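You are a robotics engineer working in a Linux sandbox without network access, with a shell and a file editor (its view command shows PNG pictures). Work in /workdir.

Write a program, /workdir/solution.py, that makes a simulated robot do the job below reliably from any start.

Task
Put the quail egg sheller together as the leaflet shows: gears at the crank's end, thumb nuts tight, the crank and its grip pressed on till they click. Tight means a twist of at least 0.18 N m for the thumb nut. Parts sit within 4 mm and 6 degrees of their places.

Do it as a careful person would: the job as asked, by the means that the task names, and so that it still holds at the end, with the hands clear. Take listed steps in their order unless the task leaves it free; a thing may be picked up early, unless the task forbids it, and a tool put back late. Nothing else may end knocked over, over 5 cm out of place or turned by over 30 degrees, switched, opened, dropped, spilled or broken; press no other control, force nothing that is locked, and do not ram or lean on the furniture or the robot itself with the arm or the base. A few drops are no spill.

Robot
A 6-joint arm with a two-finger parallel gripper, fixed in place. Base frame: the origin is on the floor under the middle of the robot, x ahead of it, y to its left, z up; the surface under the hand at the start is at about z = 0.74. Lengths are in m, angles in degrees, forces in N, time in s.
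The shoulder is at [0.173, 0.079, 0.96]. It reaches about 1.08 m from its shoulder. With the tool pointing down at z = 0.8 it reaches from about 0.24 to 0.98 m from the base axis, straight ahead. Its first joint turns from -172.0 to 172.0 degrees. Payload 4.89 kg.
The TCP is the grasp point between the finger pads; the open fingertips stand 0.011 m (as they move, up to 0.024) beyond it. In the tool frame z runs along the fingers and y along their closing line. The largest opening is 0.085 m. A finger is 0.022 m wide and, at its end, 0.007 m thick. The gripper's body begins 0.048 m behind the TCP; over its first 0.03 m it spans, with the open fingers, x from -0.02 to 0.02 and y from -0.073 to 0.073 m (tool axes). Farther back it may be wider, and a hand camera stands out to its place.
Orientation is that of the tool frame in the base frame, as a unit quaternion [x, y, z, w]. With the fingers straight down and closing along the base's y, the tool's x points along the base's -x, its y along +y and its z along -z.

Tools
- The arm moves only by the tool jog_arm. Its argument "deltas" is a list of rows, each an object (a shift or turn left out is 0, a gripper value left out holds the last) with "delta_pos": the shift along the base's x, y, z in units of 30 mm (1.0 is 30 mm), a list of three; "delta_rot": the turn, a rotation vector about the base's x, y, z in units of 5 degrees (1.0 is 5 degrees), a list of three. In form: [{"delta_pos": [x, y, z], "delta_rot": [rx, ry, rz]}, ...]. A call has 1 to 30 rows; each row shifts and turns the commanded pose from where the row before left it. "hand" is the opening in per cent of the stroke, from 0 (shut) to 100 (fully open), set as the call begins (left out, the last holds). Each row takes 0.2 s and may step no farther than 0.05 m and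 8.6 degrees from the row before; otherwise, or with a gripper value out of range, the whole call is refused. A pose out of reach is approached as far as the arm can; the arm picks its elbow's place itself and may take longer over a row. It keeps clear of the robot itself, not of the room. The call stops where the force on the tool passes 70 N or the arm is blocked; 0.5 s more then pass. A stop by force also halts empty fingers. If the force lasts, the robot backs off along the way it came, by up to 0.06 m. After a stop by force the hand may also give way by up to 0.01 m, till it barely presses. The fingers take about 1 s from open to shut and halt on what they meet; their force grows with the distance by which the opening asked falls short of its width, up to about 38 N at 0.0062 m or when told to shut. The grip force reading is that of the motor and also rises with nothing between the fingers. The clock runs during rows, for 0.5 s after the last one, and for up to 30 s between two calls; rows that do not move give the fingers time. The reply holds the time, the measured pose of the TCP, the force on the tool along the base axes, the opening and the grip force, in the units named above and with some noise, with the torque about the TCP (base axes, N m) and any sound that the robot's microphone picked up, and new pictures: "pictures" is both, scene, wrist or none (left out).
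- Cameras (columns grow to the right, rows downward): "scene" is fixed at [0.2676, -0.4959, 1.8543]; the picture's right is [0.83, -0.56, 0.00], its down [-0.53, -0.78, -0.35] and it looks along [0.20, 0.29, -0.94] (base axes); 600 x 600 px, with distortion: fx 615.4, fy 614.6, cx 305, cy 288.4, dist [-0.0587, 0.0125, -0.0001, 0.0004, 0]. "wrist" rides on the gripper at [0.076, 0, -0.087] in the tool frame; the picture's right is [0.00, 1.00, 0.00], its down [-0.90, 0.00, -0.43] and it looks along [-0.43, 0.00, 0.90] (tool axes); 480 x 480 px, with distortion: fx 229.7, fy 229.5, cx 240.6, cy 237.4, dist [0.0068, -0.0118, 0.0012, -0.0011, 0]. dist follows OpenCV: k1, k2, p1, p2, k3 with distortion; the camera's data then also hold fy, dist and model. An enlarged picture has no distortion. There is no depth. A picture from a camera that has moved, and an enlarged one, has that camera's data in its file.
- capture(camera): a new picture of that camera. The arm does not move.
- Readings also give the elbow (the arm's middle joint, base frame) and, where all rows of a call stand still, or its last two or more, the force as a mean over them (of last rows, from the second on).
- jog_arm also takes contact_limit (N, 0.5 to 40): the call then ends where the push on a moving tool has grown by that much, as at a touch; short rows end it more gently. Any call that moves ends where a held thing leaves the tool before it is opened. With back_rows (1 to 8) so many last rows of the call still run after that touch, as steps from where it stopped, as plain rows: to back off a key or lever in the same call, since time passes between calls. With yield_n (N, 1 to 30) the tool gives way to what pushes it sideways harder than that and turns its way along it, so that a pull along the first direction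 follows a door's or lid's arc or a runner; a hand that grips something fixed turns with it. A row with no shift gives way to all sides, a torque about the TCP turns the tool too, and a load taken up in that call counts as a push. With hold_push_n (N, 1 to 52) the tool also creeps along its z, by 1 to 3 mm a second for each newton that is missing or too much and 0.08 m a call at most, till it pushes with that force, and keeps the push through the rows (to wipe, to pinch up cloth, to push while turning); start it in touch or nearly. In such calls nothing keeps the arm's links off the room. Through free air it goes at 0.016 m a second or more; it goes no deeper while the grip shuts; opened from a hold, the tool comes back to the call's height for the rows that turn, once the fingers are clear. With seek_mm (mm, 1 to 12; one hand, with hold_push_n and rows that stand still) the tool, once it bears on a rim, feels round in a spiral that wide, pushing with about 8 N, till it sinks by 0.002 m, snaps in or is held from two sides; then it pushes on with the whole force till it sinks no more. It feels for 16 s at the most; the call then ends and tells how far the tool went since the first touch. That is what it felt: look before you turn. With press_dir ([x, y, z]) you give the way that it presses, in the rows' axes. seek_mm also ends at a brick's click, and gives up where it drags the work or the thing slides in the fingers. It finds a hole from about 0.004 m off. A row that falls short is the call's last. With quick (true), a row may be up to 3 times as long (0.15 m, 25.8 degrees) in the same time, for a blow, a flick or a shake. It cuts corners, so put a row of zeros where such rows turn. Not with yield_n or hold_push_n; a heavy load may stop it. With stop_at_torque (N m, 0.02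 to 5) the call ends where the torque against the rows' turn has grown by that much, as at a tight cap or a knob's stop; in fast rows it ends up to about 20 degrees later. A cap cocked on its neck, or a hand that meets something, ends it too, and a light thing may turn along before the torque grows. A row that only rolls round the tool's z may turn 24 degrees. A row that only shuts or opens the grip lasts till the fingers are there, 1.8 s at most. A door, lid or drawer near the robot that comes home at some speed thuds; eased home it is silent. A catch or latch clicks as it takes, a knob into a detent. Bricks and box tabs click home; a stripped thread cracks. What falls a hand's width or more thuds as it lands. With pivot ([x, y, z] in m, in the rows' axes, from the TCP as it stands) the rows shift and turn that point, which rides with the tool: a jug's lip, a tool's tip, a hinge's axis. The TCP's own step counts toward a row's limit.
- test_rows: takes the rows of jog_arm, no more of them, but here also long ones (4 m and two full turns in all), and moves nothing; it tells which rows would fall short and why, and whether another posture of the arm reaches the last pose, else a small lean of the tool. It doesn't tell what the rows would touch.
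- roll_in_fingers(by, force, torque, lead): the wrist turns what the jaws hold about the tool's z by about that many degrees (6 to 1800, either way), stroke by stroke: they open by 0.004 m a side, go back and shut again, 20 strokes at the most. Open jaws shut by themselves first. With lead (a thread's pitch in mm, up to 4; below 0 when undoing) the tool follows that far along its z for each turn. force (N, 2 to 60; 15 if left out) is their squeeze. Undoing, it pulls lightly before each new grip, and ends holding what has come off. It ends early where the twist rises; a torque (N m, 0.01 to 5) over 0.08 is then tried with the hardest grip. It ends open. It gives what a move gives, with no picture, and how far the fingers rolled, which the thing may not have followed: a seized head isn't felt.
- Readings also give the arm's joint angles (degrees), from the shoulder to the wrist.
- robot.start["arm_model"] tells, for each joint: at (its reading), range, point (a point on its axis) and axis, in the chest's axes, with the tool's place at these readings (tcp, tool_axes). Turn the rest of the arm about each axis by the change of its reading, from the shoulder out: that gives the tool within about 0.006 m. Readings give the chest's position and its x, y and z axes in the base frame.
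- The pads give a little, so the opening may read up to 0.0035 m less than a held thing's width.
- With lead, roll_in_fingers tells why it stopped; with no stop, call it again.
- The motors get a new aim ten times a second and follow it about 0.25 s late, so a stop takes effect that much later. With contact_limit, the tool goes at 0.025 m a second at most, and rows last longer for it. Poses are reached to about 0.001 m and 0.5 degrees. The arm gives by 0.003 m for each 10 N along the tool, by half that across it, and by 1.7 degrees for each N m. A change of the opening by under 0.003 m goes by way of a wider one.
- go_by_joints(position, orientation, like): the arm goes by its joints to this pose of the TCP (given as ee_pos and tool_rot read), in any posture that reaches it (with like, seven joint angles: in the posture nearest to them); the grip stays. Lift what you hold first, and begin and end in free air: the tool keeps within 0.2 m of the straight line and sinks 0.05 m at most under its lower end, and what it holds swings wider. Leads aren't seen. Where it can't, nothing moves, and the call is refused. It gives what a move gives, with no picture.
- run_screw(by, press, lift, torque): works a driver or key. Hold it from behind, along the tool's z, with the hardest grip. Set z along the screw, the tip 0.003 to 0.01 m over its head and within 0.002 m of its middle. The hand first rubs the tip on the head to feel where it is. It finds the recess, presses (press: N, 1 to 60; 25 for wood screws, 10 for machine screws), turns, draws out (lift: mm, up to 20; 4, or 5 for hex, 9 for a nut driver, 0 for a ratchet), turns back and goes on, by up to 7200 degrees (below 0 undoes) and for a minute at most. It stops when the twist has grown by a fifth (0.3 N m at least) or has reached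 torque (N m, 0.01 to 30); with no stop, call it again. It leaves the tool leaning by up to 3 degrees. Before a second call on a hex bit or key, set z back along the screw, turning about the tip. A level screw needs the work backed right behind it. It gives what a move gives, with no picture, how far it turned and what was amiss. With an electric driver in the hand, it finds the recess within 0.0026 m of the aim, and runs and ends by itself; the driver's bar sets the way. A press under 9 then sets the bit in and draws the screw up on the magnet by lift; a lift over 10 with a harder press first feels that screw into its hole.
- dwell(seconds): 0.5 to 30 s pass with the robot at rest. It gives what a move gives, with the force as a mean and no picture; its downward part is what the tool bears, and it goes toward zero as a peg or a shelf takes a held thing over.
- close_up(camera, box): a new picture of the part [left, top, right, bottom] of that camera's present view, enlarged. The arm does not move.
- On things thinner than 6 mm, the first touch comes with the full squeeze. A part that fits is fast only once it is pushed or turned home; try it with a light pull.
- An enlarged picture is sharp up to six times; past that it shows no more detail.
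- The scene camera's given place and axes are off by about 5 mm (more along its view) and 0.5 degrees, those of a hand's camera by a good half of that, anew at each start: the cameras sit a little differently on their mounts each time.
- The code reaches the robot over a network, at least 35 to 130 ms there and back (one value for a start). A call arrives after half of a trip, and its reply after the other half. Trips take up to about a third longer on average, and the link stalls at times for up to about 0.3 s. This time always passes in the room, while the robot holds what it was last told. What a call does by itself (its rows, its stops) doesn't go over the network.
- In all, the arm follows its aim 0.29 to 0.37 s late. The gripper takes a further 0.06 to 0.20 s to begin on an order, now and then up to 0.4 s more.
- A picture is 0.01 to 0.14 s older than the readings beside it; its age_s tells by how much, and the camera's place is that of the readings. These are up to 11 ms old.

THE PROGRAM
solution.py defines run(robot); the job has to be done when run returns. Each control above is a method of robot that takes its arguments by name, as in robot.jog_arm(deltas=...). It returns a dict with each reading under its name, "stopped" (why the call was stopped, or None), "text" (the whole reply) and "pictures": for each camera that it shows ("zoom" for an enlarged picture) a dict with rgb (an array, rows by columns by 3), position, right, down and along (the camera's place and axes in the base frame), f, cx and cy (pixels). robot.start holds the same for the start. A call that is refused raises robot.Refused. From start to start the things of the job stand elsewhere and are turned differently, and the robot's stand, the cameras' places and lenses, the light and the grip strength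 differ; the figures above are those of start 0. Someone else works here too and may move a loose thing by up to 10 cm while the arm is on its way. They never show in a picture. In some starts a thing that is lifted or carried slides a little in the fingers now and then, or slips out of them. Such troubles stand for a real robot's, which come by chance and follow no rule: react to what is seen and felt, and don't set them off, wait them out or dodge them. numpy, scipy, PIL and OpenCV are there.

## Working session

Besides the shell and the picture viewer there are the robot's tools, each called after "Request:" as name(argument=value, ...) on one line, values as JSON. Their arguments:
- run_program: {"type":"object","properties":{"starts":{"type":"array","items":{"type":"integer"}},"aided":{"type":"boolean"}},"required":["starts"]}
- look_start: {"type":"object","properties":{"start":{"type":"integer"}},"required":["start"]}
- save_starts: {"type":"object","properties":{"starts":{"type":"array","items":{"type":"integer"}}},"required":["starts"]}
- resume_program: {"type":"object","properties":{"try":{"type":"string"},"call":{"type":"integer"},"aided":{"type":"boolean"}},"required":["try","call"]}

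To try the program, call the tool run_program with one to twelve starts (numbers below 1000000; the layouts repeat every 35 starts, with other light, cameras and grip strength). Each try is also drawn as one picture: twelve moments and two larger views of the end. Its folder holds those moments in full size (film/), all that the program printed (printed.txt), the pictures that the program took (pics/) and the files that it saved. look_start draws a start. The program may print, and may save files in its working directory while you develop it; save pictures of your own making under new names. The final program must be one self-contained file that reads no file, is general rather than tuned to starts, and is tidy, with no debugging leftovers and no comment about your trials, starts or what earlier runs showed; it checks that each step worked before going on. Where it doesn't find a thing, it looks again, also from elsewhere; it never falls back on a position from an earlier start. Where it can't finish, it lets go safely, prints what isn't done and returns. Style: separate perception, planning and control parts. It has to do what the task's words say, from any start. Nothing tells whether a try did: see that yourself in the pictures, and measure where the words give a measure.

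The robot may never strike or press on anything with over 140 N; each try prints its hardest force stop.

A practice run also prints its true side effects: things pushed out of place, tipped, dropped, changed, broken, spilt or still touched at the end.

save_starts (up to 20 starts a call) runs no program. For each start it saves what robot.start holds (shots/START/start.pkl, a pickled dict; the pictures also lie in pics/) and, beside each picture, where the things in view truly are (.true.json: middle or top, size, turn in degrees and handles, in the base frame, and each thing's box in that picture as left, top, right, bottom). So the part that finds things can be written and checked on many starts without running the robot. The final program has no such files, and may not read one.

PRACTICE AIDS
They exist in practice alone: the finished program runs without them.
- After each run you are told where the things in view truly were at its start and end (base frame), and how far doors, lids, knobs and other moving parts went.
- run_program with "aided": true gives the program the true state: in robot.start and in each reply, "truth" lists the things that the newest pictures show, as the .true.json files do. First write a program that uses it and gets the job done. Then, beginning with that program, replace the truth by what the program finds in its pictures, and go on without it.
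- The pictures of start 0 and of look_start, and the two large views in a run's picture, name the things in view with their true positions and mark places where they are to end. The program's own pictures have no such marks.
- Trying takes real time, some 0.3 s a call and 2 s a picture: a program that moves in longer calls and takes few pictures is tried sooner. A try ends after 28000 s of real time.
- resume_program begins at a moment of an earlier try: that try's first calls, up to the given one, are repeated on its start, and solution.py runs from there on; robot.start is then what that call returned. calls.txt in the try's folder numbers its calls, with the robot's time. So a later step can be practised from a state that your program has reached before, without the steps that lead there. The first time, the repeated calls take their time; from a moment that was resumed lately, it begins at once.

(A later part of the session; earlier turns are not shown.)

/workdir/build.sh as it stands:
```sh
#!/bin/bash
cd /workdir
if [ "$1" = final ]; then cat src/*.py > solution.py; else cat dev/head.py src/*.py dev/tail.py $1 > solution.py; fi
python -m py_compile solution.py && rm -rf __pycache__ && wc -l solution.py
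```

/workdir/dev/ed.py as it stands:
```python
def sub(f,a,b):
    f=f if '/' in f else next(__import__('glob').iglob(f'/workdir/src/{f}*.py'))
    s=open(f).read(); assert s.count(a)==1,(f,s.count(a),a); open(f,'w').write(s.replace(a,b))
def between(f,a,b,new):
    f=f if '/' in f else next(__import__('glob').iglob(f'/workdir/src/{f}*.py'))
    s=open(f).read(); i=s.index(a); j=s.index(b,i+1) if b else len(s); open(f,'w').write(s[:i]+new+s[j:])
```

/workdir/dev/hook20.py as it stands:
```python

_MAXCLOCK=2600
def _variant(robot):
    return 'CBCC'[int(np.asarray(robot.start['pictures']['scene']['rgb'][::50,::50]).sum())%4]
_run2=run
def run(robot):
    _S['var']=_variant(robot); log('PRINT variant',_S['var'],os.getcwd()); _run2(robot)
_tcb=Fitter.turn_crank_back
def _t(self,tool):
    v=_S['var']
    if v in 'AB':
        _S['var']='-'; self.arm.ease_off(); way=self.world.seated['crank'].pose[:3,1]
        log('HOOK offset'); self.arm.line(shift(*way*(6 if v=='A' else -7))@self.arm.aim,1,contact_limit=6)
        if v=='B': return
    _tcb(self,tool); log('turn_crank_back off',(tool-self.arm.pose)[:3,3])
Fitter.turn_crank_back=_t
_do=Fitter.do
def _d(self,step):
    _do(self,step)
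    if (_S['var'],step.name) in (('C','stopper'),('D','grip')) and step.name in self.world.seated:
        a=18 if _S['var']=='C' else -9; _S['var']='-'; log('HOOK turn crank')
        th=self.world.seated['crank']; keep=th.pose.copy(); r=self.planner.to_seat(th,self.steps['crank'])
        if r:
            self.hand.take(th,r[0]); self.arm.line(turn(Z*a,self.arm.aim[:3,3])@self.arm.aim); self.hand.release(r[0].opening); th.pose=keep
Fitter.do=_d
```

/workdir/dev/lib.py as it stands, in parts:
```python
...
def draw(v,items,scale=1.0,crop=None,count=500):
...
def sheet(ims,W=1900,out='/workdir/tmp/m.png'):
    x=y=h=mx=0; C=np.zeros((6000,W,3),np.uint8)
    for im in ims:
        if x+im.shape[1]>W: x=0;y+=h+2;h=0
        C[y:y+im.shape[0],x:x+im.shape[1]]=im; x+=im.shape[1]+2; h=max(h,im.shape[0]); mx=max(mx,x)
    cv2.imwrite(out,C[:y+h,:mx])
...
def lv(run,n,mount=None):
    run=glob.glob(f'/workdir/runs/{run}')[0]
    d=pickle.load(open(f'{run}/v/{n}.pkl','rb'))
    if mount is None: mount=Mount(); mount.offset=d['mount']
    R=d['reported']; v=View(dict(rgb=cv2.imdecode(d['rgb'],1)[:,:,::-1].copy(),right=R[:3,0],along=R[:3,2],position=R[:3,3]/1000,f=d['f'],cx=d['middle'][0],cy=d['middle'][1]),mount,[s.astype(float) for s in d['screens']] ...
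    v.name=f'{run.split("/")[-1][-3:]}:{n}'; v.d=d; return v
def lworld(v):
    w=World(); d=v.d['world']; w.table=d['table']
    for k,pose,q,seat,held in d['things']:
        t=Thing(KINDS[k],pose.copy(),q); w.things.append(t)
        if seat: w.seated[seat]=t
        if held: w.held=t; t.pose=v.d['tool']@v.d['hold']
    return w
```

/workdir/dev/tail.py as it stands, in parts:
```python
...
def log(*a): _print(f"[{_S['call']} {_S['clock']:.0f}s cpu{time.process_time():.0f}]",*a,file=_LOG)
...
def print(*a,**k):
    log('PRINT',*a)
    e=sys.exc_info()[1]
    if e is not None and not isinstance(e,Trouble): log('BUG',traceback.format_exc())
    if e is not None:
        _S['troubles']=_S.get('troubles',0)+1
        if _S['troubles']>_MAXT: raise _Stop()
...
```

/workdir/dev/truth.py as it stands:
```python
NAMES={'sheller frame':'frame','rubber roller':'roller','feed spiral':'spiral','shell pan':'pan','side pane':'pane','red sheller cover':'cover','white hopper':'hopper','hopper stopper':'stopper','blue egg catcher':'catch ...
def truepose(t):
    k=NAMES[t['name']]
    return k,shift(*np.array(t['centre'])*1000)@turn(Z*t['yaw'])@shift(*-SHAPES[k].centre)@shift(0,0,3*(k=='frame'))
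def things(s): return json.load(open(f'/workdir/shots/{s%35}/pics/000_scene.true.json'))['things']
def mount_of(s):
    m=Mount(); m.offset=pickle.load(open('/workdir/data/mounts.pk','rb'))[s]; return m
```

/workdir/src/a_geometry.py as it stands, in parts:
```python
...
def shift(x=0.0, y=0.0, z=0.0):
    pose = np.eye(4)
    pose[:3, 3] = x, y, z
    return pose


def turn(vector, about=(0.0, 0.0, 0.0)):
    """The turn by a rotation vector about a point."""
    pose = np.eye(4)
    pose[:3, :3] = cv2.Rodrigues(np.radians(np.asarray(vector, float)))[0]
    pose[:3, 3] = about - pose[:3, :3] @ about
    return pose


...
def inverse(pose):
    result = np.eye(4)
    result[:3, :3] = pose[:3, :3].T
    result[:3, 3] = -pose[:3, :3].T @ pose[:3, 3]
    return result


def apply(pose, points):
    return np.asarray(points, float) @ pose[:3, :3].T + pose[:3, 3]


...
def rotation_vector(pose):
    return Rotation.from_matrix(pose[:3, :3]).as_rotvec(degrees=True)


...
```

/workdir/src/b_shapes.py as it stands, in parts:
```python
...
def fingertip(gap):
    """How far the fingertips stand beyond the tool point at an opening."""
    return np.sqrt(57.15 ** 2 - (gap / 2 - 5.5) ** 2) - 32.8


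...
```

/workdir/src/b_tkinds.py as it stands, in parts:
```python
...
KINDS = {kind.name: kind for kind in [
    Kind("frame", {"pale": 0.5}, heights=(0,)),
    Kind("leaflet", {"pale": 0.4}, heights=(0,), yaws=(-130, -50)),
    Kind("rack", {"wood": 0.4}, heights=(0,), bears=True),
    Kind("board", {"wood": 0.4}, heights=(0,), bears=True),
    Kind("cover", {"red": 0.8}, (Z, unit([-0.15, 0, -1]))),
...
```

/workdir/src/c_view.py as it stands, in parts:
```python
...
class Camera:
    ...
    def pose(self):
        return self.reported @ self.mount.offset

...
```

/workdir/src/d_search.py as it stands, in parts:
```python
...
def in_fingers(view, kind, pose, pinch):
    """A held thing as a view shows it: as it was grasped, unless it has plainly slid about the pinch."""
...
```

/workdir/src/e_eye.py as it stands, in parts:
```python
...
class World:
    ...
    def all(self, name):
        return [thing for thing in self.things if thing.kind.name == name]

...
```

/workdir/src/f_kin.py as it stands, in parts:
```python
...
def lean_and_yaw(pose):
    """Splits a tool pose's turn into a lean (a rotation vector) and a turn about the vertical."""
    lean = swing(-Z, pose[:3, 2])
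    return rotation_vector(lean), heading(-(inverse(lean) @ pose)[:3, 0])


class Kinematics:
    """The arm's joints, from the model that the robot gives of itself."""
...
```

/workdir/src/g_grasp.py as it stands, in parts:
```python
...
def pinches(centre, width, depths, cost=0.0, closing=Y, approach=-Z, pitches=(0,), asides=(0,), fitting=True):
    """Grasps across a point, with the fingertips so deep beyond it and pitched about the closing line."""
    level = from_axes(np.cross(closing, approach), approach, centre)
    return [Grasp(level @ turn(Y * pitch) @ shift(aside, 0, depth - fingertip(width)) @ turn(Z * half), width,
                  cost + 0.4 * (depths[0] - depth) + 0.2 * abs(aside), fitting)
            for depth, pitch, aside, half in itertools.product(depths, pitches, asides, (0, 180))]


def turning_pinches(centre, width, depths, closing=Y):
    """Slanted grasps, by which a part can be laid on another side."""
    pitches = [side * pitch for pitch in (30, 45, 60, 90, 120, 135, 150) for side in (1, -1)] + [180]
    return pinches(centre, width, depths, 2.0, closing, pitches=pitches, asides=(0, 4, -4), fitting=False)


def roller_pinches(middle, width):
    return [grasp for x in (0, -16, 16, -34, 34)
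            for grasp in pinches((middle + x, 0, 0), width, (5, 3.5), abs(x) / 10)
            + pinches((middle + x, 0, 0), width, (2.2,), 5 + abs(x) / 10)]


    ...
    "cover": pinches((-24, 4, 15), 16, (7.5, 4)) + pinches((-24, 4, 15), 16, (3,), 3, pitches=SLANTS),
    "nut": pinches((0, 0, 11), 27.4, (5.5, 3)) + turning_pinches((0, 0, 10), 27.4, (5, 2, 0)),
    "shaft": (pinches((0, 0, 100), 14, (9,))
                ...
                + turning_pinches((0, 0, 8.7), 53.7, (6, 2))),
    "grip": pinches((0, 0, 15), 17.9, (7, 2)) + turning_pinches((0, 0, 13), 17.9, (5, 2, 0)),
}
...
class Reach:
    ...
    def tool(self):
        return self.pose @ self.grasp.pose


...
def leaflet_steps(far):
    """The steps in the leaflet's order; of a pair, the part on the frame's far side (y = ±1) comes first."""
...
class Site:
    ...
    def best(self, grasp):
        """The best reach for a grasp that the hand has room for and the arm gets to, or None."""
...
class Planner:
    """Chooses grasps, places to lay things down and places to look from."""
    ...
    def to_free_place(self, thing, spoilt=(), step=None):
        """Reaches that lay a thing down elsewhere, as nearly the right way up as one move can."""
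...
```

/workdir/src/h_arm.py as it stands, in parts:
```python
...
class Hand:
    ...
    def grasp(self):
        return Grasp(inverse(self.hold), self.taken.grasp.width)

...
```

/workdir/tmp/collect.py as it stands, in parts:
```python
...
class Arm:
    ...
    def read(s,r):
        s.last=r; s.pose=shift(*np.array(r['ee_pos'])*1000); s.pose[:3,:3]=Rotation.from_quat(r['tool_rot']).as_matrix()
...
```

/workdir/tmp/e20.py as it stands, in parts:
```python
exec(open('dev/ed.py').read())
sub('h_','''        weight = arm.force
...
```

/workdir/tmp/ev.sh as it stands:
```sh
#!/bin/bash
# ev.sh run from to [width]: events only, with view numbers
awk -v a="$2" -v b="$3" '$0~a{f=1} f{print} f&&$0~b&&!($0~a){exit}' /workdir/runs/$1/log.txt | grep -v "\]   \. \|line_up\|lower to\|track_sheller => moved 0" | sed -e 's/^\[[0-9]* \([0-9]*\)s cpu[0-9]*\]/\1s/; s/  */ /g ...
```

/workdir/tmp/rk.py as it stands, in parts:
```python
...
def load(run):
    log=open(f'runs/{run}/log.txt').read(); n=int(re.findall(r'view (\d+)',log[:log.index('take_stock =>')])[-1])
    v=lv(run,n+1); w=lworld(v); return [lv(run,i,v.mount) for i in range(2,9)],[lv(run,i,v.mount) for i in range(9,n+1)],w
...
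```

```bash
cd /workdir && cat > tmp/t21.py <<'EOF'
exec(open('dev/lib.py').read())
import re
_l=likeliest
def likeliest(views,e,o,s,b):
    r=_l(views,e,o,s,b); best=max(o,key=lambda t:t.quality); T=inverse(v.d['tool']); k=e.kind
    d=apply(T@best.pose,k.shape.centre)-apply(v.d['hold'],k.shape.centre)
    print(v.name,k.name,f'still {e.quality:.2f} slid {best.quality:.2f}',d.round(1),rotation_vector(T@best.pose@inverse(v.d['hold'])).round(1),'| was',line); return r
N=0
for f in sorted(glob.glob('runs/01[6-9]*/log.txt')+glob.glob('runs/020*/log.txt')):
    n=None
    for l in open(f):
        m=re.search(r'take => view (\d+)',l)
        if m: n=int(m[1])
        m=re.search(r'look_at_held => (\w+) q\S+ change \[([^\]]*)\] r\[([^\]]*)\] true-est (.*)',l)
        if m and not KINDS[m[1]].long: N+=1
        if m and (abs(float(m[2].split()[2]))>2 or abs(float(m[3].split()[1]))>1.5) and not KINDS[m[1]].long:
            try: v=lv(f.split('/')[1],n)
            except Exception as e: continue
            line=m[4]; in_fingers(v,KINDS[m[1]],v.d['tool']@v.d['hold'],v.d['tool']@shift(z=fingertip(v.d['gap'])-6))
print(N)
EOF
python tmp/t21.py | sed 's/  */ /g'; tmp/ev.sh 020_start179 "======== grip" "END" 150 | grep "study True grip" | tail -1; grep -n '"grip"\|"nut"' src/b_shapes.py
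```

```text
t12:135 hopper still 0.60 slid 0.83 [-0.7 0.2 2.9] [ 0.1 -1.6 0.8] | was [ 0.5 0.3 -0.2] tilt 2 yaw -66.0
t15:364 stopper still 0.66 slid 0.76 [-0.8 -0. -0.4] [ 0.1 -3.6 -0.6] | was [ 0.8 0. -0.2] tilt 4 yaw -88.0
t15:370 stopper still 0.72 slid 0.78 [ 0. 0.2 -0.3] [ 0.2 -2.5 -0.3] | was [ 0.1 0.3 -0.9] tilt 4 yaw -90.0
t15:371 stopper still 0.72 slid 0.80 [-0.7 -0.1 -0.4] [-0.4 -3.5 -0.2] | was [ 0.1 0.5 -0.4] tilt 4 yaw -83.0
t15:387 stopper still 0.56 slid 0.67 [-1.4 -0. -0.1] [ -0.9 -10.4 -0.4] | was [-0.1 -0.2 0.2] tilt 10 yaw -59.0
t15:390 stopper still 0.69 slid 0.77 [ 0.2 -0.3 -0.2] [ 0.5 -3.4 0.3] | was [0.4 0.4 0.1] tilt 3 yaw -67.0
t24:179 stopper still 0.77 slid 0.82 [ 0.7 -0.3 -1.6] [0.2 3.4 0.8] | was [ 1.1 -0.4 -1.3] tilt 142 yaw -113.0
t26:153 crank still 0.26 slid 0.49 [ 1.3 -1.6 2.8] [-5.4 1.3 5.6] | was [-0.2 -0.4 -0.4] tilt 9 yaw -120.0
t28:166 crank still 0.73 slid 0.77 [-0.1 0.7 0.6] [ 0.6 -2.9 -0.5] | was [-1.7 -0.1 0.7] tilt 38 yaw 35.0
t33:27 catcher still 0.55 slid 0.88 [ 0.6 -1.6 -2.9] [0.1 0.4 4.4] | was [-0.6 0.5 -0.6] tilt 3 yaw 37.0
t33:502 crank still 0.31 slid 0.64 [1.4 0.3 2.3] [ 3.8 0.3 -3.7] | was [ 0.3 -0.4 -0.4] tilt 76 yaw 127.0
138:190 grip still 0.24 slid 0.73 [-1. 1.3 3.8] [ 1.8 -25.9 -0.3] | was [-1.4 0.7 0.4] tilt 22 yaw 140.0
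138:193 grip still 0.78 slid 0.84 [ 1.5 -0.8 -1.1] [3.6 1.3 4.9] | was [-0.7 -0.1 -0.7] tilt 6 yaw 145.0
155:140 crank still 0.68 slid 0.78 [-0.4 -0.3 0.9] [-0.6 3.5 -0.4] | was [ 0.2 0.1 -0.2] tilt 3 yaw -79.0
160:110 nut still 0.67 slid 0.75 [-0.5 -0.2 -2.7] [-0.2 -0. -0.2] | was [-0.9 0.4 0.6] tilt 0 yaw -85.0
160:158 grip still 0.70 slid 0.78 [-0.9 0.5 7.2] [-0.5 17.2 -0.2] | was [-3.5 -5.6 6.6] tilt 1 yaw 159.0
179:141 crank still 0.64 slid 0.80 [ 1.9 -0.3 -0.4] [ 0. -6.6 0. ] | was [-0.1 -1.4 -1.1] tilt 7 yaw 89.0
179:162 grip still 0.40 slid 0.65 [-1.5 -0.1 -9.2] [ 0.4 0.6 -0.6] | was [-0.1 -0.8 1.5] tilt 0 yaw 167.0
179:231 grip still 0.71 slid 0.81 [-1.5 -0. 2.4] [0.2 4.7 0. ] | was [ 0.7 -0.1 2.5] tilt 90 yaw -150.0
185:20 catcher still 0.43 slid 0.74 [ 1.1 -1.7 -4.6] [ 3.8 1.1 -0.9] | was [-0.4 -0.2 -0.8] tilt 4 yaw 168.0
186:141 crank still 0.65 slid 0.77 [-0.3 -0. 0.4] [-0. 3.4 -0. ] | was [ 0.1 -0. -0.3] tilt 3 yaw -19.0
192:159 grip still 0.67 slid 0.75 [ 0.5 -0.6 0.5] [1.1 4.4 2.6] | was [ 0.7 -0.6 0.4] tilt 1 yaw -47.0
414
v393 2134s study True grip q0.78 c[761.5 68. 748.7] yaw 112.0 up[57.2 2.7 0.8] true-est [0.5 -0. 0.3] tilt 90 yaw 95.0
103:    "nut": Shape(lathe([(0, 1), (3, 1), (4.1, 0), (7.75, 0), (7.75, 5.1), (13.7, 5.1), (13.7, 17),
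113:    "grip": Shape(lathe([(0, 1.5), (3.1, 1.5), (4.5, 0), (8.95, 0), (8.95, 24), (5.6, 27), (0, 27)])),
```

```bash
cd /workdir && sed -n 103,104p src/b_shapes.py && python - <<'EOF'
exec(open('dev/ed.py').read())
sub('g_','''def roller_pinches(''','''def end_pinches(height):
    """Grasps by both ends, to move a round part that has rolled up against something."""
    return pinches((0, 0, height / 2), height, (4, 0, -2.5), 8.0, Z, -X, asides=(0, 5, -5), fitting=False)


def roller_pinches(''')
sub('g_','''turning_pinches((0, 0, 10), 27.4, (5, 2, 0)),''','''turning_pinches((0, 0, 10), 27.4, (5, 2, 0)) + end_pinches(17),''')
sub('g_','''turning_pinches((0, 0, 13), 17.9, (5, 2, 0)),''','''turning_pinches((0, 0, 13), 17.9, (5, 2, 0)) + end_pinches(27),''')
EOF
awk 'length>120' src/*.py
cat > tmp/t22.py <<'EOF'
exec(open('dev/lib.py').read())
v=lv('020_start179',393); w=lworld(v)
P=Planner(Kinematics(pickle.load(open('shots/4/start.pkl','rb'))),w,None); st={s.name:s for s in leaflet_steps(1)}['grip']; th=w.all('grip')[0]
print(th.centre,th.pose[:3,2]); t=time.time()
r=P.to_free_place(th,(),st); print(time.time()-t)
if r:
    for x in r: print(x.grasp.width,x.tool[:3,3],lean_and_yaw(x.tool),x.opening,x.cost)
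sheet([draw(v,[(th.kind.shape,th.pose)],0.8)])
EOF
python tmp/t22.py
```

```text
    "nut": Shape(lathe([(0, 1), (3, 1), (4.1, 0), (7.75, 0), (7.75, 5.1), (13.7, 5.1), (13.7, 17),
                        (4.1, 17), (3, 16), (0, 16)])),
[761.59  67.84 748.87] [1.   0.1  0.02]
6.410133600234985
```

View /workdir/tmp/m.png

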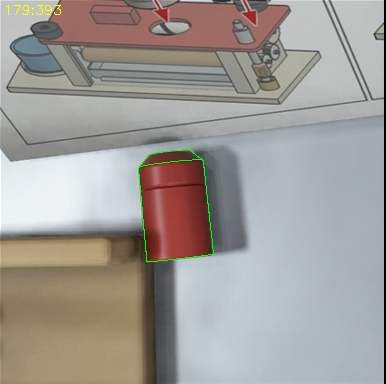

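```bash
cd /workdir && cat > tmp/t22.py <<'EOF'
exec(open('dev/lib.py').read())
v=lv('020_start179',393); w=lworld(v)
P=Planner(Kinematics(pickle.load(open('shots/4/start.pkl','rb'))),w,None); st={s.name:s for s in leaflet_steps(1)}['grip']; th=w.all('grip')[0]; T0=th.pose
fr=w.frame; print(fr.kind.shape.corners.min(0),fr.kind.shape.corners.max(0))
for T in (shift(-150,-3)@T0,shift(-250,-5)@T0,shift(-60,-1)@T0,fr.pose@shift(0,fr.kind.shape.corners.max(0)[1]+9,9)@turn(Y*-90),fr.pose@shift(0,fr.kind.shape.corners.min(0)[1]-9,9)@turn(Y*-90)):
    th.pose=T; t=time.time(); r=P.to_free_place(th,(),st); print(th.centre,round(time.time()-t,1))
    for x in r or (): print('   ',x.grasp.width,x.tool[:3,3],lean_and_yaw(x.tool)[0],x.opening,round(x.cost,1),x.pose[2,:3])
EOF
python tmp/t22.py
```

```text
[-166.7  -61.7    5. ] [122.9  61.7 115. ]
[611.59  64.84 748.87] 9.2
[511.59  62.84 748.87] 9.5
    27 [511.27  62.33 769.27] [-12.68  -2.23   0.  ] 45 4.6 [0.97 0.22 0.02]
    27 [ 505.67 -367.5   778.62] [0. 0. 0.] 39 22.0 [1. 0. 0.]
[701.59  66.84 748.87] 9.7
    17.9 [701.37  59.63 772.03] [17.18  0.68  0.  ] 35.9 3.7 [ 0.96 -0.3   0.02]
    17.9 [ 630.43 -370.25  783.08] [0. 0. 0.] 29.9 21.7 [1. 0. 0.]
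[ 492.66 -102.04  748.7 ] 12.2
    27 [ 487.63 -102.01  768.48] [ 0.05 -0.08  0.  ] 45 2.4 [ 1. -0. -0.]
    27 [ 500.   -365.    778.62] [0. 0. 0.] 39 22.2 [1. 0. 0.]
[ 634.05 -103.47  748.89] 11.8
    27 [ 643.98 -103.59  766.72] [ 0.2  14.92  0.  ] 45 3.7 [ 0.97  0.26 -0.  ]
    27 [ 625.67 -367.5   778.62] [0. 0. 0.] 39 22.0 [1. 0. 0.]
```

```bash
cd /workdir && ./build.sh dev/hook20.py && timeout 180 python dev/mock.py 6 0.1; grep -h "BUG\|PRINT" /tmp/mock/log.txt | cut -c1-120
```

```text
2359 solution.py
[0 0s cpu1] PRINT variant C /tmp/mock
[37 44s cpu2] PRINT catcher: it has slipped out of the fingers
[240 316s cpu12] PRINT first pane: it has slipped out of the fingers
[411 526s cpu22] PRINT shaft: it has slipped out of the fingers
[578 714s cpu32] PRINT The sheller is put together.
```

Request:
run_program(starts=[179,187,184,193,196,198,175,176,178,182,183,199], aided=true)

```text
start 179: the program ran to its end; ended at 1489 s after 621 calls; force stops 0; side effects: none; picture: runs/021_start179/film.png
truly, at the start (base frame, m): sheller frame middle [0.564, -0.111, 0.797], turned 89.0 degrees; rubber roller middle [0.475, 0.193, 0.771], turned -89.0 degrees; rubber roller middle [0.525, 0.194, 0.771], turned -89.0 degrees; feed spiral middle [0.579, 0.195, 0.771], turned -89.0 degrees; shell pan middle [0.642, 0.195, 0.759], turned -89.0 degrees; side pane middle [0.695, 0.196, 0.79], turned -89.0 degrees; side pane middle [0.727, 0.197, 0.79], turned -89.0 degrees; red sheller cover middle [0.685, -0.425, 0.762], turned -90.0 degrees; white hopper middle [0.444, -0.114, 0.761], turned 42.0 degrees; hopper stopper middle [0.491, -0.61, 0.753], turned -65.0 degrees; blue egg catcher middle [0.44, -0.275, 0.759], turned 162.0 degrees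; worm shaft middle [0.6, -0.523, 0.81], turned -90.0 degrees; thumb nut middle [0.466, -0.34, 0.758], turned 20.0 degrees; thumb nut middle [0.426, -0.471, 0.748], turned -173.0 degrees; crank middle [0.547, -0.493, 0.762], turned 92.0 degrees; red crank grip middle [0.428, -0.525, 0.753], turned 110.0 degrees
truly, at the end (base frame, m): sheller frame middle [0.564, -0.111, 0.797], turned 90.0 degrees; side pane middle [0.52, -0.088, 0.794], turned 90.0 degrees; red sheller cover middle [0.564, -0.079, 0.847], turned 90.0 degrees; white hopper middle [0.57, -0.068, 0.854], turned 101.0 degrees; hopper stopper middle [0.57, -0.068, 0.881], turned -14.0 degrees; blue egg catcher middle [0.563, -0.221, 0.773], turned 109.0 degrees; worm shaft middle [0.596, 0.017, 0.814], turned -58.0 degrees; thumb nut middle [0.524, 0.002, 0.848], turned 6.0 degrees; thumb nut middle [0.603, -0.18, 0.848], turned 136.0 degrees; crank middle [0.597, 0.034, 0.875], turned 89.0 degrees; red crank grip middle [0.597, 0.054, 0.885], turned 163.0 degrees; roller board middle [0.596, 0.194, 0.758], turned -89.0 degrees; sheller leaflet middle [0.887, -0.081, 0.873], turned -85.0 degrees

start 187: the program ran to its end; ended at 1455 s after 593 calls; force stops 0; side effects: none; picture: runs/021_start187/film.png
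truly, at the start (base frame, m): sheller frame middle [0.719, -0.071, 0.797], turned -98.0 degrees; rubber roller middle [0.514, 0.223, 0.771], turned -85.0 degrees; rubber roller middle [0.564, 0.228, 0.771], turned -85.0 degrees; feed spiral middle [0.618, 0.233, 0.771], turned -85.0 degrees; shell pan middle [0.681, 0.238, 0.759], turned -85.0 degrees; side pane middle [0.733, 0.243, 0.79], turned -85.0 degrees; side pane middle [0.765, 0.246, 0.79], turned -85.0 degrees; red sheller cover middle [0.735, -0.375, 0.762], turned -90.0 degrees; white hopper middle [0.533, -0.198, 0.761], turned -133.0 degrees; hopper stopper middle [0.627, -0.551, 0.753], turned 142.0 degrees; blue egg catcher middle [0.509, -0.497, 0.769], turned 175.0 degrees; worm shaft middle [0.65, -0.473, 0.81], turned -90.0 degrees; thumb nut middle [0.483, -0.27, 0.748], turned -14.0 degrees; thumb nut middle [0.554, -0.349, 0.758], turned -70.0 degrees; crank middle [0.595, -0.46, 0.762], turned -84.0 degrees; red crank grip middle [0.461, -0.42, 0.753], turned 152.0 degrees
truly, at the end (base frame, m): sheller frame middle [0.718, -0.071, 0.797], turned -98.0 degrees; side pane middle [0.673, -0.088, 0.794], turned -98.0 degrees; red sheller cover middle [0.714, -0.102, 0.847], turned -98.0 degrees; white hopper middle [0.707, -0.114, 0.854], turned -80.0 degrees; hopper stopper middle [0.706, -0.114, 0.881], turned 175.0 degrees; blue egg catcher middle [0.733, 0.039, 0.773], turned -55.0 degrees; worm shaft middle [0.67, -0.194, 0.814], turned -70.0 degrees; thumb nut middle [0.688, 0.002, 0.848], turned 136.0 degrees; thumb nut middle [0.743, -0.188, 0.848], turned -79.0 degrees; crank middle [0.667, -0.21, 0.875], turned -97.0 degrees; red crank grip middle [0.665, -0.23, 0.885],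 turned 127.0 degrees; sheller leaflet middle [0.955, -0.133, 0.873], turned -90.0 degrees; crank board middle [0.65, -0.375, 0.756], turned -90.0 degrees

start 184: the program ran to its end; ended at 1637 s after 701 calls; force stops 0; side effects: none; picture: runs/021_start184/film.png
truly, at the start (base frame, m): sheller frame middle [0.718, -0.224, 0.797], turned -84.0 degrees; rubber roller middle [0.49, 0.099, 0.761], turned -115.0 degrees; rubber roller middle [0.572, -0.198, 0.751], turned 86.0 degrees; feed spiral middle [0.617, 0.107, 0.771], turned -88.0 degrees; shell pan middle [0.68, 0.109, 0.759], turned -88.0 degrees; side pane middle [0.732, 0.111, 0.79], turned -88.0 degrees; side pane middle [0.764, 0.113, 0.79], turned -88.0 degrees; red sheller cover middle [0.735, -0.525, 0.762], turned -90.0 degrees; white hopper middle [0.501, -0.265, 0.761], turned 116.0 degrees; hopper stopper middle [0.625, -0.52, 0.763], turned -90.0 degrees; blue egg catcher middle [0.594, -0.683, 0.759], turned 139.0 degrees; worm shaft middle [0.65, -0.623, 0.81], turned -90.0 degrees; thumb nut middle [0.561, -0.368, 0.748], turned 139.0 degrees; thumb nut middle [0.507, -0.494, 0.758], turned -99.0 degrees; crank middle [0.547, -0.595, 0.762], turned 153.0 degrees; red crank grip middle [0.469, -0.531, 0.753], turned 89.0 degrees
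truly, at the end (base frame, m): sheller frame middle [0.718, -0.224, 0.797], turned -84.0 degrees; rubber roller middle [0.733, -0.249, 0.788], turned -85.0 degrees; rubber roller middle [0.709, -0.25, 0.788], turned -84.0 degrees; side pane middle [0.677, -0.25, 0.794], turned 96.0 degrees; red sheller cover middle [0.722, -0.256, 0.847], turned -84.0 degrees; white hopper middle [0.717, -0.269, 0.854], turned 88.0 degrees; hopper stopper middle [0.717, -0.27, 0.881], turned -73.0 degrees; blue egg catcher middle [0.707, -0.113, 0.773], turned 121.0 degrees; worm shaft middle [0.7, -0.355, 0.814], turned -84.0 degrees; thumb nut middle [0.672, -0.16, 0.848], turned 75.0 degrees; thumb nut middle [0.769, -0.332, 0.848], turned -117.0 degrees; crank middle [0.701, -0.372, 0.875], turned -87.0 degrees; red crank grip middle [0.703, -0.392, 0.884], turned 46.0 degrees; crank board middle [0.65, -0.525, 0.756], turned -90.0 degrees; sheller leaflet middle [0.925, -0.193, 0.873], turned -87.0 degrees

start 193: the program ran to its end; ended at 1419 s after 632 calls; force stops 0; side effects: none; picture: runs/021_start193/film.png
truly, at the start (base frame, m): sheller frame middle [0.551, -0.229, 0.797], turned -95.0 degrees; rubber roller middle [0.51, 0.068, 0.761], turned -95.0 degrees; rubber roller middle [0.414, 0.106, 0.771], turned -96.0 degrees; feed spiral middle [0.468, 0.101, 0.771], turned -96.0 degrees; shell pan middle [0.359, -0.149, 0.749], turned -92.0 degrees; side pane middle [0.583, 0.089, 0.79], turned -96.0 degrees; side pane middle [0.615, 0.085, 0.79], turned -96.0 degrees; red sheller cover middle [0.585, -0.525, 0.762], turned -90.0 degrees; white hopper middle [0.352, -0.292, 0.761], turned 135.0 degrees; hopper stopper middle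 [0.475, -0.52, 0.763], turned -90.0 degrees; blue egg catcher middle [0.407, -0.67, 0.765], turned -136.0 degrees; worm shaft middle [0.5, -0.623, 0.81], turned -90.0 degrees; thumb nut middle [0.326, -0.437, 0.748], turned 2.0 degrees; thumb nut middle [0.374, -0.462, 0.758], turned 130.0 degrees; crank middle [0.418, -0.541, 0.762], turned -90.0 degrees; red crank grip middle [0.311, -0.53, 0.753], turned -167.0 degrees
truly, at the end (base frame, m): sheller frame middle [0.551, -0.229, 0.797], turned -95.0 degrees; rubber roller middle [0.538, -0.254, 0.788], turned -95.0 degrees; rubber roller middle [0.56, -0.257, 0.788], turned -95.0 degrees; feed spiral middle [0.575, -0.257, 0.814], turned -95.0 degrees; side pane middle [0.507, -0.249, 0.794], turned 85.0 degrees; red sheller cover middle [0.549, -0.261, 0.847], turned -95.0 degrees; white hopper middle [0.543, -0.272, 0.854], turned 111.0 degrees; hopper stopper middle [0.542, -0.272, 0.881], turned -65.0 degrees; worm shaft middle [0.509, -0.355, 0.814], turned -74.0 degrees; thumb nut middle [0.582, -0.345, 0.848], turned -57.0 degrees; thumb nut middle [0.517, -0.158, 0.848], turned 130.0 degrees; crank middle [0.507, -0.372, 0.875], turned -98.0 degrees; red crank grip middle [0.504, -0.391, 0.885], turned -177.0 degrees; crank board middle [0.5, -0.525, 0.756], turned -90.0 degrees; sheller leaflet middle [0.779, -0.168, 0.873], turned -89.0 degrees

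start 196: the program ran to its end; ended at 1909 s after 864 calls; force stops 0; side effects: none; picture: runs/021_start196/film.png
truly, at the start (base frame, m): sheller frame middle [0.739, -0.184, 0.797], turned -92.0 degrees; rubber roller middle [0.561, 0.134, 0.771], turned -91.0 degrees; rubber roller middle [0.611, 0.133, 0.771], turned -91.0 degrees; feed spiral middle [0.665, 0.132, 0.771], turned -91.0 degrees; shell pan middle [0.728, 0.129, 0.759], turned -91.0 degrees; side pane middle [0.781, 0.128, 0.79], turned -91.0 degrees; side pane middle [0.813, 0.128, 0.79], turned -91.0 degrees; red sheller cover middle [0.785, -0.475, 0.762], turned -90.0 degrees; white hopper middle [0.681, -0.626, 0.762], turned 7.0 degrees; hopper stopper middle [0.576, -0.654, 0.753], turned 102.0 degrees; blue egg catcher middle [0.536, -0.543, 0.765], turned 174.0 degrees; worm shaft middle [0.7, -0.573, 0.81], turned -90.0 degrees; thumb nut middle [0.55, -0.27, 0.748], turned 154.0 degrees; thumb nut middle [0.588, -0.44, 0.758], turned -90.0 degrees; crank middle [0.618, -0.492, 0.762], turned -90.0 degrees; red crank grip middle [0.534, -0.468, 0.753], turned 113.0 degrees
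truly, at the end (base frame, m): sheller frame middle [0.739, -0.184, 0.797], turned -92.0 degrees; side pane middle [0.695, -0.205, 0.794], turned 88.0 degrees; red sheller cover middle [0.739, -0.216, 0.847], turned -92.0 degrees; white hopper middle [0.732, -0.228, 0.854], turned 9.0 degrees; hopper stopper middle [0.731, -0.228, 0.881], turned 135.0 degrees; blue egg catcher middle [0.741, -0.073, 0.773], turned 128.0 degrees; worm shaft middle [0.704, -0.311, 0.814], turned -71.0 degrees; thumb nut middle [0.776, -0.298, 0.848], turned 131.0 degrees; thumb nut middle [0.701, -0.115, 0.848], turned -109.0 degrees; crank middle [0.704, -0.329, 0.875], turned -92.0 degrees; red crank grip middle [0.704, -0.348, 0.885], turned -51.0 degrees; crank board middle [0.7, -0.475, 0.756], turned -90.0 degrees; sheller leaflet middle [1.008, -0.132, 0.873], turned -90.0 degrees

start 198: the program ran to its end; ended at 1663 s after 735 calls; force stops 0; side effects: none; picture: runs/021_start198/film.png
truly, at the start (base frame, m): sheller frame middle [0.521, -0.169, 0.797], turned -88.0 degrees; rubber roller middle [0.37, 0.166, 0.771], turned -96.0 degrees; rubber roller middle [0.419, 0.16, 0.771], turned -96.0 degrees; feed spiral middle [0.473, 0.154, 0.771], turned -96.0 degrees; shell pan middle [0.535, 0.146, 0.759], turned -96.0 degrees; side pane middle [0.588, 0.14, 0.79], turned -96.0 degrees; side pane middle [0.62, 0.137, 0.79], turned -96.0 degrees; red sheller cover middle [0.585, -0.475, 0.762], turned -90.0 degrees; white hopper middle [0.336, -0.356, 0.766], turned -29.0 degrees; hopper stopper middle [0.638, -0.294, 0.753], turned 2.0 degrees; blue egg catcher middle [0.334, -0.602, 0.765], turned 147.0 degrees; worm shaft middle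 [0.5, -0.573, 0.81], turned -90.0 degrees; thumb nut middle [0.34, -0.272, 0.748], turned -89.0 degrees; thumb nut middle [0.419, -0.431, 0.758], turned -86.0 degrees; crank middle [0.39, -0.486, 0.762], turned 11.0 degrees; red crank grip middle [0.336, -0.506, 0.753], turned 106.0 degrees
truly, at the end (base frame, m): sheller frame middle [0.52, -0.169, 0.797], turned -88.0 degrees; side pane middle [0.478, -0.193, 0.794], turned 92.0 degrees; red sheller cover middle [0.522, -0.2, 0.847], turned -88.0 degrees; white hopper middle [0.517, -0.212, 0.854], turned -35.0 degrees; hopper stopper middle [0.517, -0.213, 0.881], turned 20.0 degrees; blue egg catcher middle [0.515, -0.057, 0.773], turned 127.0 degrees; worm shaft middle [0.494, -0.297, 0.814], turned -62.0 degrees; thumb nut middle [0.565, -0.279, 0.848], turned -114.0 degrees; thumb nut middle [0.478, -0.102, 0.848], turned -74.0 degrees; crank middle [0.495, -0.314, 0.875], turned -87.0 degrees; red crank grip middle [0.496, -0.334, 0.885], turned 120.0 degrees; sheller leaflet middle [0.797, -0.199, 0.873], turned -89.0 degrees; crank board middle [0.5, -0.475, 0.756], turned -90.0 degrees

start 175: the program ran to its end; ended at 2601 s after 1398 calls; force stops 0; side effects: sh grip on the floor; picture: runs/021_start175/film.png
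truly, at the start (base frame, m): sheller frame middle [0.553, -0.17, 0.797], turned -137.0 degrees; rubber roller middle [0.42, 0.149, 0.771], turned -90.0 degrees; rubber roller middle [0.47, 0.15, 0.771], turned -90.0 degrees; feed spiral middle [0.524, 0.15, 0.771], turned -90.0 degrees; shell pan middle [0.775, 0.145, 0.749], turned 99.0 degrees; side pane middle [0.64, 0.149, 0.79], turned -90.0 degrees; side pane middle [0.672, 0.149, 0.79], turned -90.0 degrees; red sheller cover middle [0.635, -0.475, 0.762], turned -90.0 degrees; white hopper middle [0.506, -0.381, 0.771], turned 110.0 degrees; hopper stopper middle [0.534, -0.486, 0.763], turned 77.0 degrees; blue egg catcher middle [0.542, -0.649, 0.759], turned 16.0 degrees; worm shaft middle [0.55, -0.573, 0.81], turned -90.0 degrees; thumb nut middle [0.39, -0.404, 0.75], turned -25.0 degrees; thumb nut middle [0.438, -0.44, 0.758], turned -90.0 degrees; crank middle [0.468, -0.491, 0.762], turned -90.0 degrees; red crank grip middle [0.39, -0.466, 0.753], turned 94.0 degrees
truly, at the end (base frame, m): sheller frame middle [0.553, -0.169, 0.797], turned -137.0 degrees; side pane middle [0.507, -0.153, 0.794], turned -137.0 degrees; red sheller cover middle [0.53, -0.192, 0.847], turned -137.0 degrees; white hopper middle [0.518, -0.196, 0.854], turned 149.0 degrees; hopper stopper middle [0.519, -0.196, 0.881], turned 106.0 degrees; blue egg catcher middle [0.633, -0.092, 0.773], turned 108.0 degrees; worm shaft middle [0.438, -0.235, 0.814], turned -75.0 degrees; thumb nut middle [0.498, -0.276, 0.848], turned -69.0 degrees; thumb nut middle [0.575, -0.093, 0.848], turned -81.0 degrees; crank middle [0.426, -0.246, 0.875], turned -137.0 degrees; roller board middle [0.543, 0.149, 0.758], turned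 -90.0 degrees; sheller leaflet middle [0.858, -0.238, 0.873], turned -95.0 degrees

start 176: the program ran to its end; ended at 1533 s after 639 calls; force stops 0; side effects: none; picture: runs/021_start176/film.png
truly, at the start (base frame, m): sheller frame middle [0.628, -0.133, 0.797], turned -93.0 degrees; rubber roller middle [0.441, -0.101, 0.751], turned -76.0 degrees; rubber roller middle [0.527, 0.181, 0.771], turned -90.0 degrees; feed spiral middle [0.581, 0.181, 0.771], turned -90.0 degrees; shell pan middle [0.644, 0.18, 0.759], turned -90.0 degrees; side pane middle [0.697, 0.179, 0.79], turned -90.0 degrees; side pane middle [0.729, 0.179, 0.79], turned -90.0 degrees; red sheller cover middle [0.685, -0.425, 0.762], turned -90.0 degrees; white hopper middle [0.583, -0.463, 0.771], turned 20.0 degrees; hopper stopper middle [0.489, -0.61, 0.753], turned -164.0 degrees; blue egg catcher middle [0.453, -0.444, 0.769], turned -13.0 degrees; worm shaft middle [0.6, -0.523, 0.81], turned -90.0 degrees; thumb nut middle [0.5, -0.354, 0.758], turned 121.0 degrees; thumb nut middle [0.417, -0.387, 0.748], turned 21.0 degrees; crank middle [0.518, -0.442, 0.762], turned -90.0 degrees; red crank grip middle [0.413, -0.53, 0.753], turned -90.0 degrees
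truly, at the end (base frame, m): sheller frame middle [0.628, -0.133, 0.797], turned -93.0 degrees; rubber roller middle [0.639, -0.159, 0.788], turned -93.0 degrees; rubber roller middle [0.615, -0.159, 0.788], turned -93.0 degrees; feed spiral middle [0.653, -0.159, 0.814], turned -93.0 degrees; side pane middle [0.585, -0.153, 0.794], turned 87.0 degrees; side pane middle [0.67, -0.158, 0.794], turned 87.0 degrees; red sheller cover middle [0.627, -0.164, 0.847], turned -93.0 degrees; white hopper middle [0.62, -0.175, 0.854], turned 0.0 degrees; hopper stopper middle [0.62, -0.175, 0.881], turned -133.0 degrees; blue egg catcher middle [0.634, -0.023, 0.773], turned 110.0 degrees; worm shaft middle [0.59, -0.259, 0.814], turned -82.0 degrees; thumb nut middle [0.662, -0.247, 0.848], turned 122.0 degrees; thumb nut middle [0.592, -0.063, 0.848], turned 153.0 degrees; crank middle [0.589, -0.275, 0.875], turned -93.0 degrees; red crank grip middle [0.587, -0.295, 0.885], turned -120.0 degrees; sheller leaflet middle [0.869, -0.108, 0.873], turned -90.0 degrees

start 178: the program ran to its end; ended at 1417 s after 638 calls; force stops 0; side effects: none; picture: runs/021_start178/film.png
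truly, at the start (base frame, m): sheller frame middle [0.606, -0.13, 0.797], turned -12.0 degrees; rubber roller middle [0.483, 0.134, 0.771], turned -91.0 degrees; rubber roller middle [0.43, 0.172, 0.751], turned -86.0 degrees; feed spiral middle [0.587, 0.132, 0.771], turned -91.0 degrees; shell pan middle [0.65, 0.13, 0.759], turned -91.0 degrees; side pane middle [0.703, 0.129, 0.79], turned -91.0 degrees; side pane middle [0.735, 0.129, 0.79], turned -91.0 degrees; red sheller cover middle [0.685, -0.475, 0.762], turned -90.0 degrees; white hopper middle [0.43, -0.307, 0.761], turned -93.0 degrees; hopper stopper middle [0.597, -0.296, 0.753], turned -59.0 degrees; blue egg catcher middle [0.535, -0.658, 0.759], turned -35.0 degrees; worm shaft middle [0.6, -0.573, 0.81], turned -90.0 degrees; thumb nut middle [0.516, -0.348, 0.758], turned 147.0 degrees; thumb nut middle [0.44, -0.437, 0.751], turned -40.0 degrees; crank middle [0.518, -0.492, 0.762], turned -90.0 degrees; red crank grip middle [0.427, -0.541, 0.753], turned -97.0 degrees
truly, at the end (base frame, m): sheller frame middle [0.607, -0.129, 0.797], turned -12.0 degrees; side pane middle [0.62, -0.176, 0.794], turned 168.0 degrees; red sheller cover middle [0.637, -0.135, 0.847], turned -12.0 degrees; white hopper middle [0.647, -0.144, 0.854], turned -68.0 degrees; hopper stopper middle [0.647, -0.144, 0.881], turned -45.0 degrees; blue egg catcher middle [0.497, -0.108, 0.773], turned -1.0 degrees; worm shaft middle [0.725, -0.186, 0.814], turned -50.0 degrees; thumb nut middle [0.531, -0.155, 0.848], turned 138.0 degrees; thumb nut middle [0.725, -0.113, 0.848], turned -117.0 degrees; crank middle [0.742, -0.189, 0.875], turned -12.0 degrees; red crank grip middle [0.761, -0.193, 0.885], turned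 -109.0 degrees; sheller leaflet middle [0.903, -0.215, 0.873], turned -83.0 degrees; crank board middle [0.6, -0.475, 0.756], turned -90.0 degrees

start 182: the program ran to its end; ended at 1570 s after 662 calls; force stops 0; side effects: none; picture: runs/021_start182/film.png
truly, at the start (base frame, m): sheller frame middle [0.684, -0.23, 0.797], turned -91.0 degrees; rubber roller middle [0.516, 0.061, 0.771], turned -84.0 degrees; rubber roller middle [0.566, 0.067, 0.771], turned -84.0 degrees; feed spiral middle [0.62, 0.073, 0.771], turned -84.0 degrees; shell pan middle [0.682, 0.079, 0.759], turned -84.0 degrees; side pane middle [0.735, 0.084, 0.79], turned -84.0 degrees; side pane middle [0.767, 0.088, 0.79], turned -84.0 degrees; red sheller cover middle [0.735, -0.525, 0.762], turned -90.0 degrees; white hopper middle [0.629, -0.523, 0.771], turned 69.0 degrees; hopper stopper middle [0.553, -0.331, 0.753], turned 31.0 degrees; blue egg catcher middle [0.531, -0.698, 0.759], turned -1.0 degrees; worm shaft middle [0.65, -0.623, 0.81], turned -90.0 degrees; thumb nut middle [0.489, -0.428, 0.75], turned 46.0 degrees; thumb nut middle [0.538, -0.49, 0.758], turned -90.0 degrees; crank middle [0.576, -0.597, 0.762], turned 175.0 degrees; red crank grip middle [0.49, -0.627, 0.753], turned -89.0 degrees
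truly, at the end (base frame, m): sheller frame middle [0.684, -0.23, 0.797], turned -91.0 degrees; side pane middle [0.64, -0.251, 0.794], turned 89.0 degrees; red sheller cover middle [0.684, -0.262, 0.847], turned -92.0 degrees; white hopper middle [0.677, -0.273, 0.854], turned 44.0 degrees; hopper stopper middle [0.676, -0.274, 0.881], turned 43.0 degrees; blue egg catcher middle [0.687, -0.119, 0.773], turned -31.0 degrees; worm shaft middle [0.649, -0.357, 0.814], turned -74.0 degrees; thumb nut middle [0.721, -0.343, 0.848], turned -5.0 degrees; thumb nut middle [0.646, -0.161, 0.848], turned -99.0 degrees; crank middle [0.649, -0.374, 0.875], turned -91.0 degrees; red crank grip middle [0.648, -0.394, 0.885], turned -136.0 degrees; sheller leaflet middle [0.947, -0.223, 0.873], turned -96.0 degrees; crank board middle [0.65, -0.525, 0.756], turned -90.0 degrees; roller board middle [0.637, 0.074, 0.758], turned -84.0 degrees

start 183: the program ran to its end; ended at 1476 s after 655 calls; force stops 0; side effects: none; picture: runs/021_start183/film.png
truly, at the start (base frame, m): sheller frame middle [0.684, -0.074, 0.797], turned 15.0 degrees; rubber roller middle [0.572, 0.176, 0.771], turned -90.0 degrees; rubber roller middle [0.622, 0.176, 0.771], turned -90.0 degrees; feed spiral middle [0.676, 0.175, 0.771], turned -90.0 degrees; shell pan middle [0.739, 0.174, 0.759], turned -90.0 degrees; side pane middle [0.792, 0.174, 0.79], turned -90.0 degrees; side pane middle [0.824, 0.173, 0.79], turned -90.0 degrees; red sheller cover middle [0.793, -0.365, 0.762], turned -90.0 degrees; white hopper middle [0.648, -0.258, 0.771], turned -16.0 degrees; hopper stopper middle [0.717, -0.56, 0.753], turned -106.0 degrees; blue egg catcher middle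 [0.546, -0.483, 0.765], turned 70.0 degrees; worm shaft middle [0.708, -0.463, 0.81], turned -90.0 degrees; thumb nut middle [0.559, -0.223, 0.748], turned -111.0 degrees; thumb nut middle [0.648, -0.323, 0.758], turned 16.0 degrees; crank middle [0.573, -0.381, 0.762], turned 74.0 degrees; red crank grip middle [0.514, -0.395, 0.753], turned 44.0 degrees
truly, at the end (base frame, m): sheller frame middle [0.684, -0.074, 0.797], turned 15.0 degrees; side pane middle [0.716, -0.111, 0.794], turned -165.0 degrees; red sheller cover middle [0.715, -0.066, 0.847], turned 15.0 degrees; white hopper middle [0.728, -0.069, 0.854], turned 6.0 degrees; hopper stopper middle [0.728, -0.07, 0.881], turned -65.0 degrees; blue egg catcher middle [0.575, -0.102, 0.773], turned 131.0 degrees; worm shaft middle [0.816, -0.073, 0.814], turned -62.0 degrees; thumb nut middle [0.628, -0.13, 0.848], turned -85.0 degrees; thumb nut middle [0.782, -0.007, 0.848], turned 41.0 degrees; crank middle [0.833, -0.069, 0.875], turned 16.0 degrees; red crank grip middle [0.852, -0.063, 0.885], turned 77.0 degrees; sheller leaflet middle [0.98, -0.141, 0.873], turned -91.0 degrees; crank board middle [0.708, -0.365, 0.756], turned -90.0 degrees

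start 199: the program ran to its end; ended at 2230 s after 924 calls; force stops 0; side effects: none; picture: runs/021_start199/film.png
truly, at the start (base frame, m): sheller frame middle [0.513, -0.039, 0.797], turned -177.0 degrees; rubber roller middle [0.433, 0.221, 0.771], turned -90.0 degrees; rubber roller middle [0.483, 0.221, 0.771], turned -90.0 degrees; feed spiral middle [0.537, 0.221, 0.771], turned -90.0 degrees; shell pan middle [0.6, 0.22, 0.759], turned -90.0 degrees; side pane middle [0.653, 0.22, 0.79], turned -90.0 degrees; side pane middle [0.685, 0.22, 0.79], turned -90.0 degrees; red sheller cover middle [0.635, -0.375, 0.762], turned -90.0 degrees; white hopper middle [0.547, -0.188, 0.761], turned -13.0 degrees; hopper stopper middle [0.458, -0.162, 0.753], turned 165.0 degrees; blue egg catcher middle [0.474, -0.557, 0.759], turned 148.0 degrees; worm shaft middle [0.55, -0.473, 0.81], turned -90.0 degrees; thumb nut middle [0.387, -0.242, 0.748], turned -83.0 degrees; thumb nut middle [0.481, -0.322, 0.758], turned -37.0 degrees; crank middle [0.468, -0.392, 0.762], turned -90.0 degrees; red crank grip middle [0.387, -0.433, 0.753], turned 15.0 degrees
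truly, at the end (base frame, m): sheller frame middle [0.513, -0.038, 0.797], turned -177.0 degrees; red sheller cover middle [0.48, -0.04, 0.847], turned -177.0 degrees; white hopper middle [0.468, -0.034, 0.854], turned 14.0 degrees; hopper stopper middle [0.468, -0.035, 0.881], turned -165.0 degrees; blue egg catcher middle [0.623, -0.034, 0.773], turned -156.0 degrees; thumb nut middle [0.402, -0.084, 0.848], turned -102.0 degrees; thumb nut middle [0.579, 0.005, 0.848], turned -42.0 degrees; crank middle [0.367, -0.019, 0.875], turned -159.0 degrees; red crank grip middle [0.454, -0.4, 0.763], turned 165.0 degrees; crank board middle [0.55, -0.375, 0.756], turned -90.0 degrees
```

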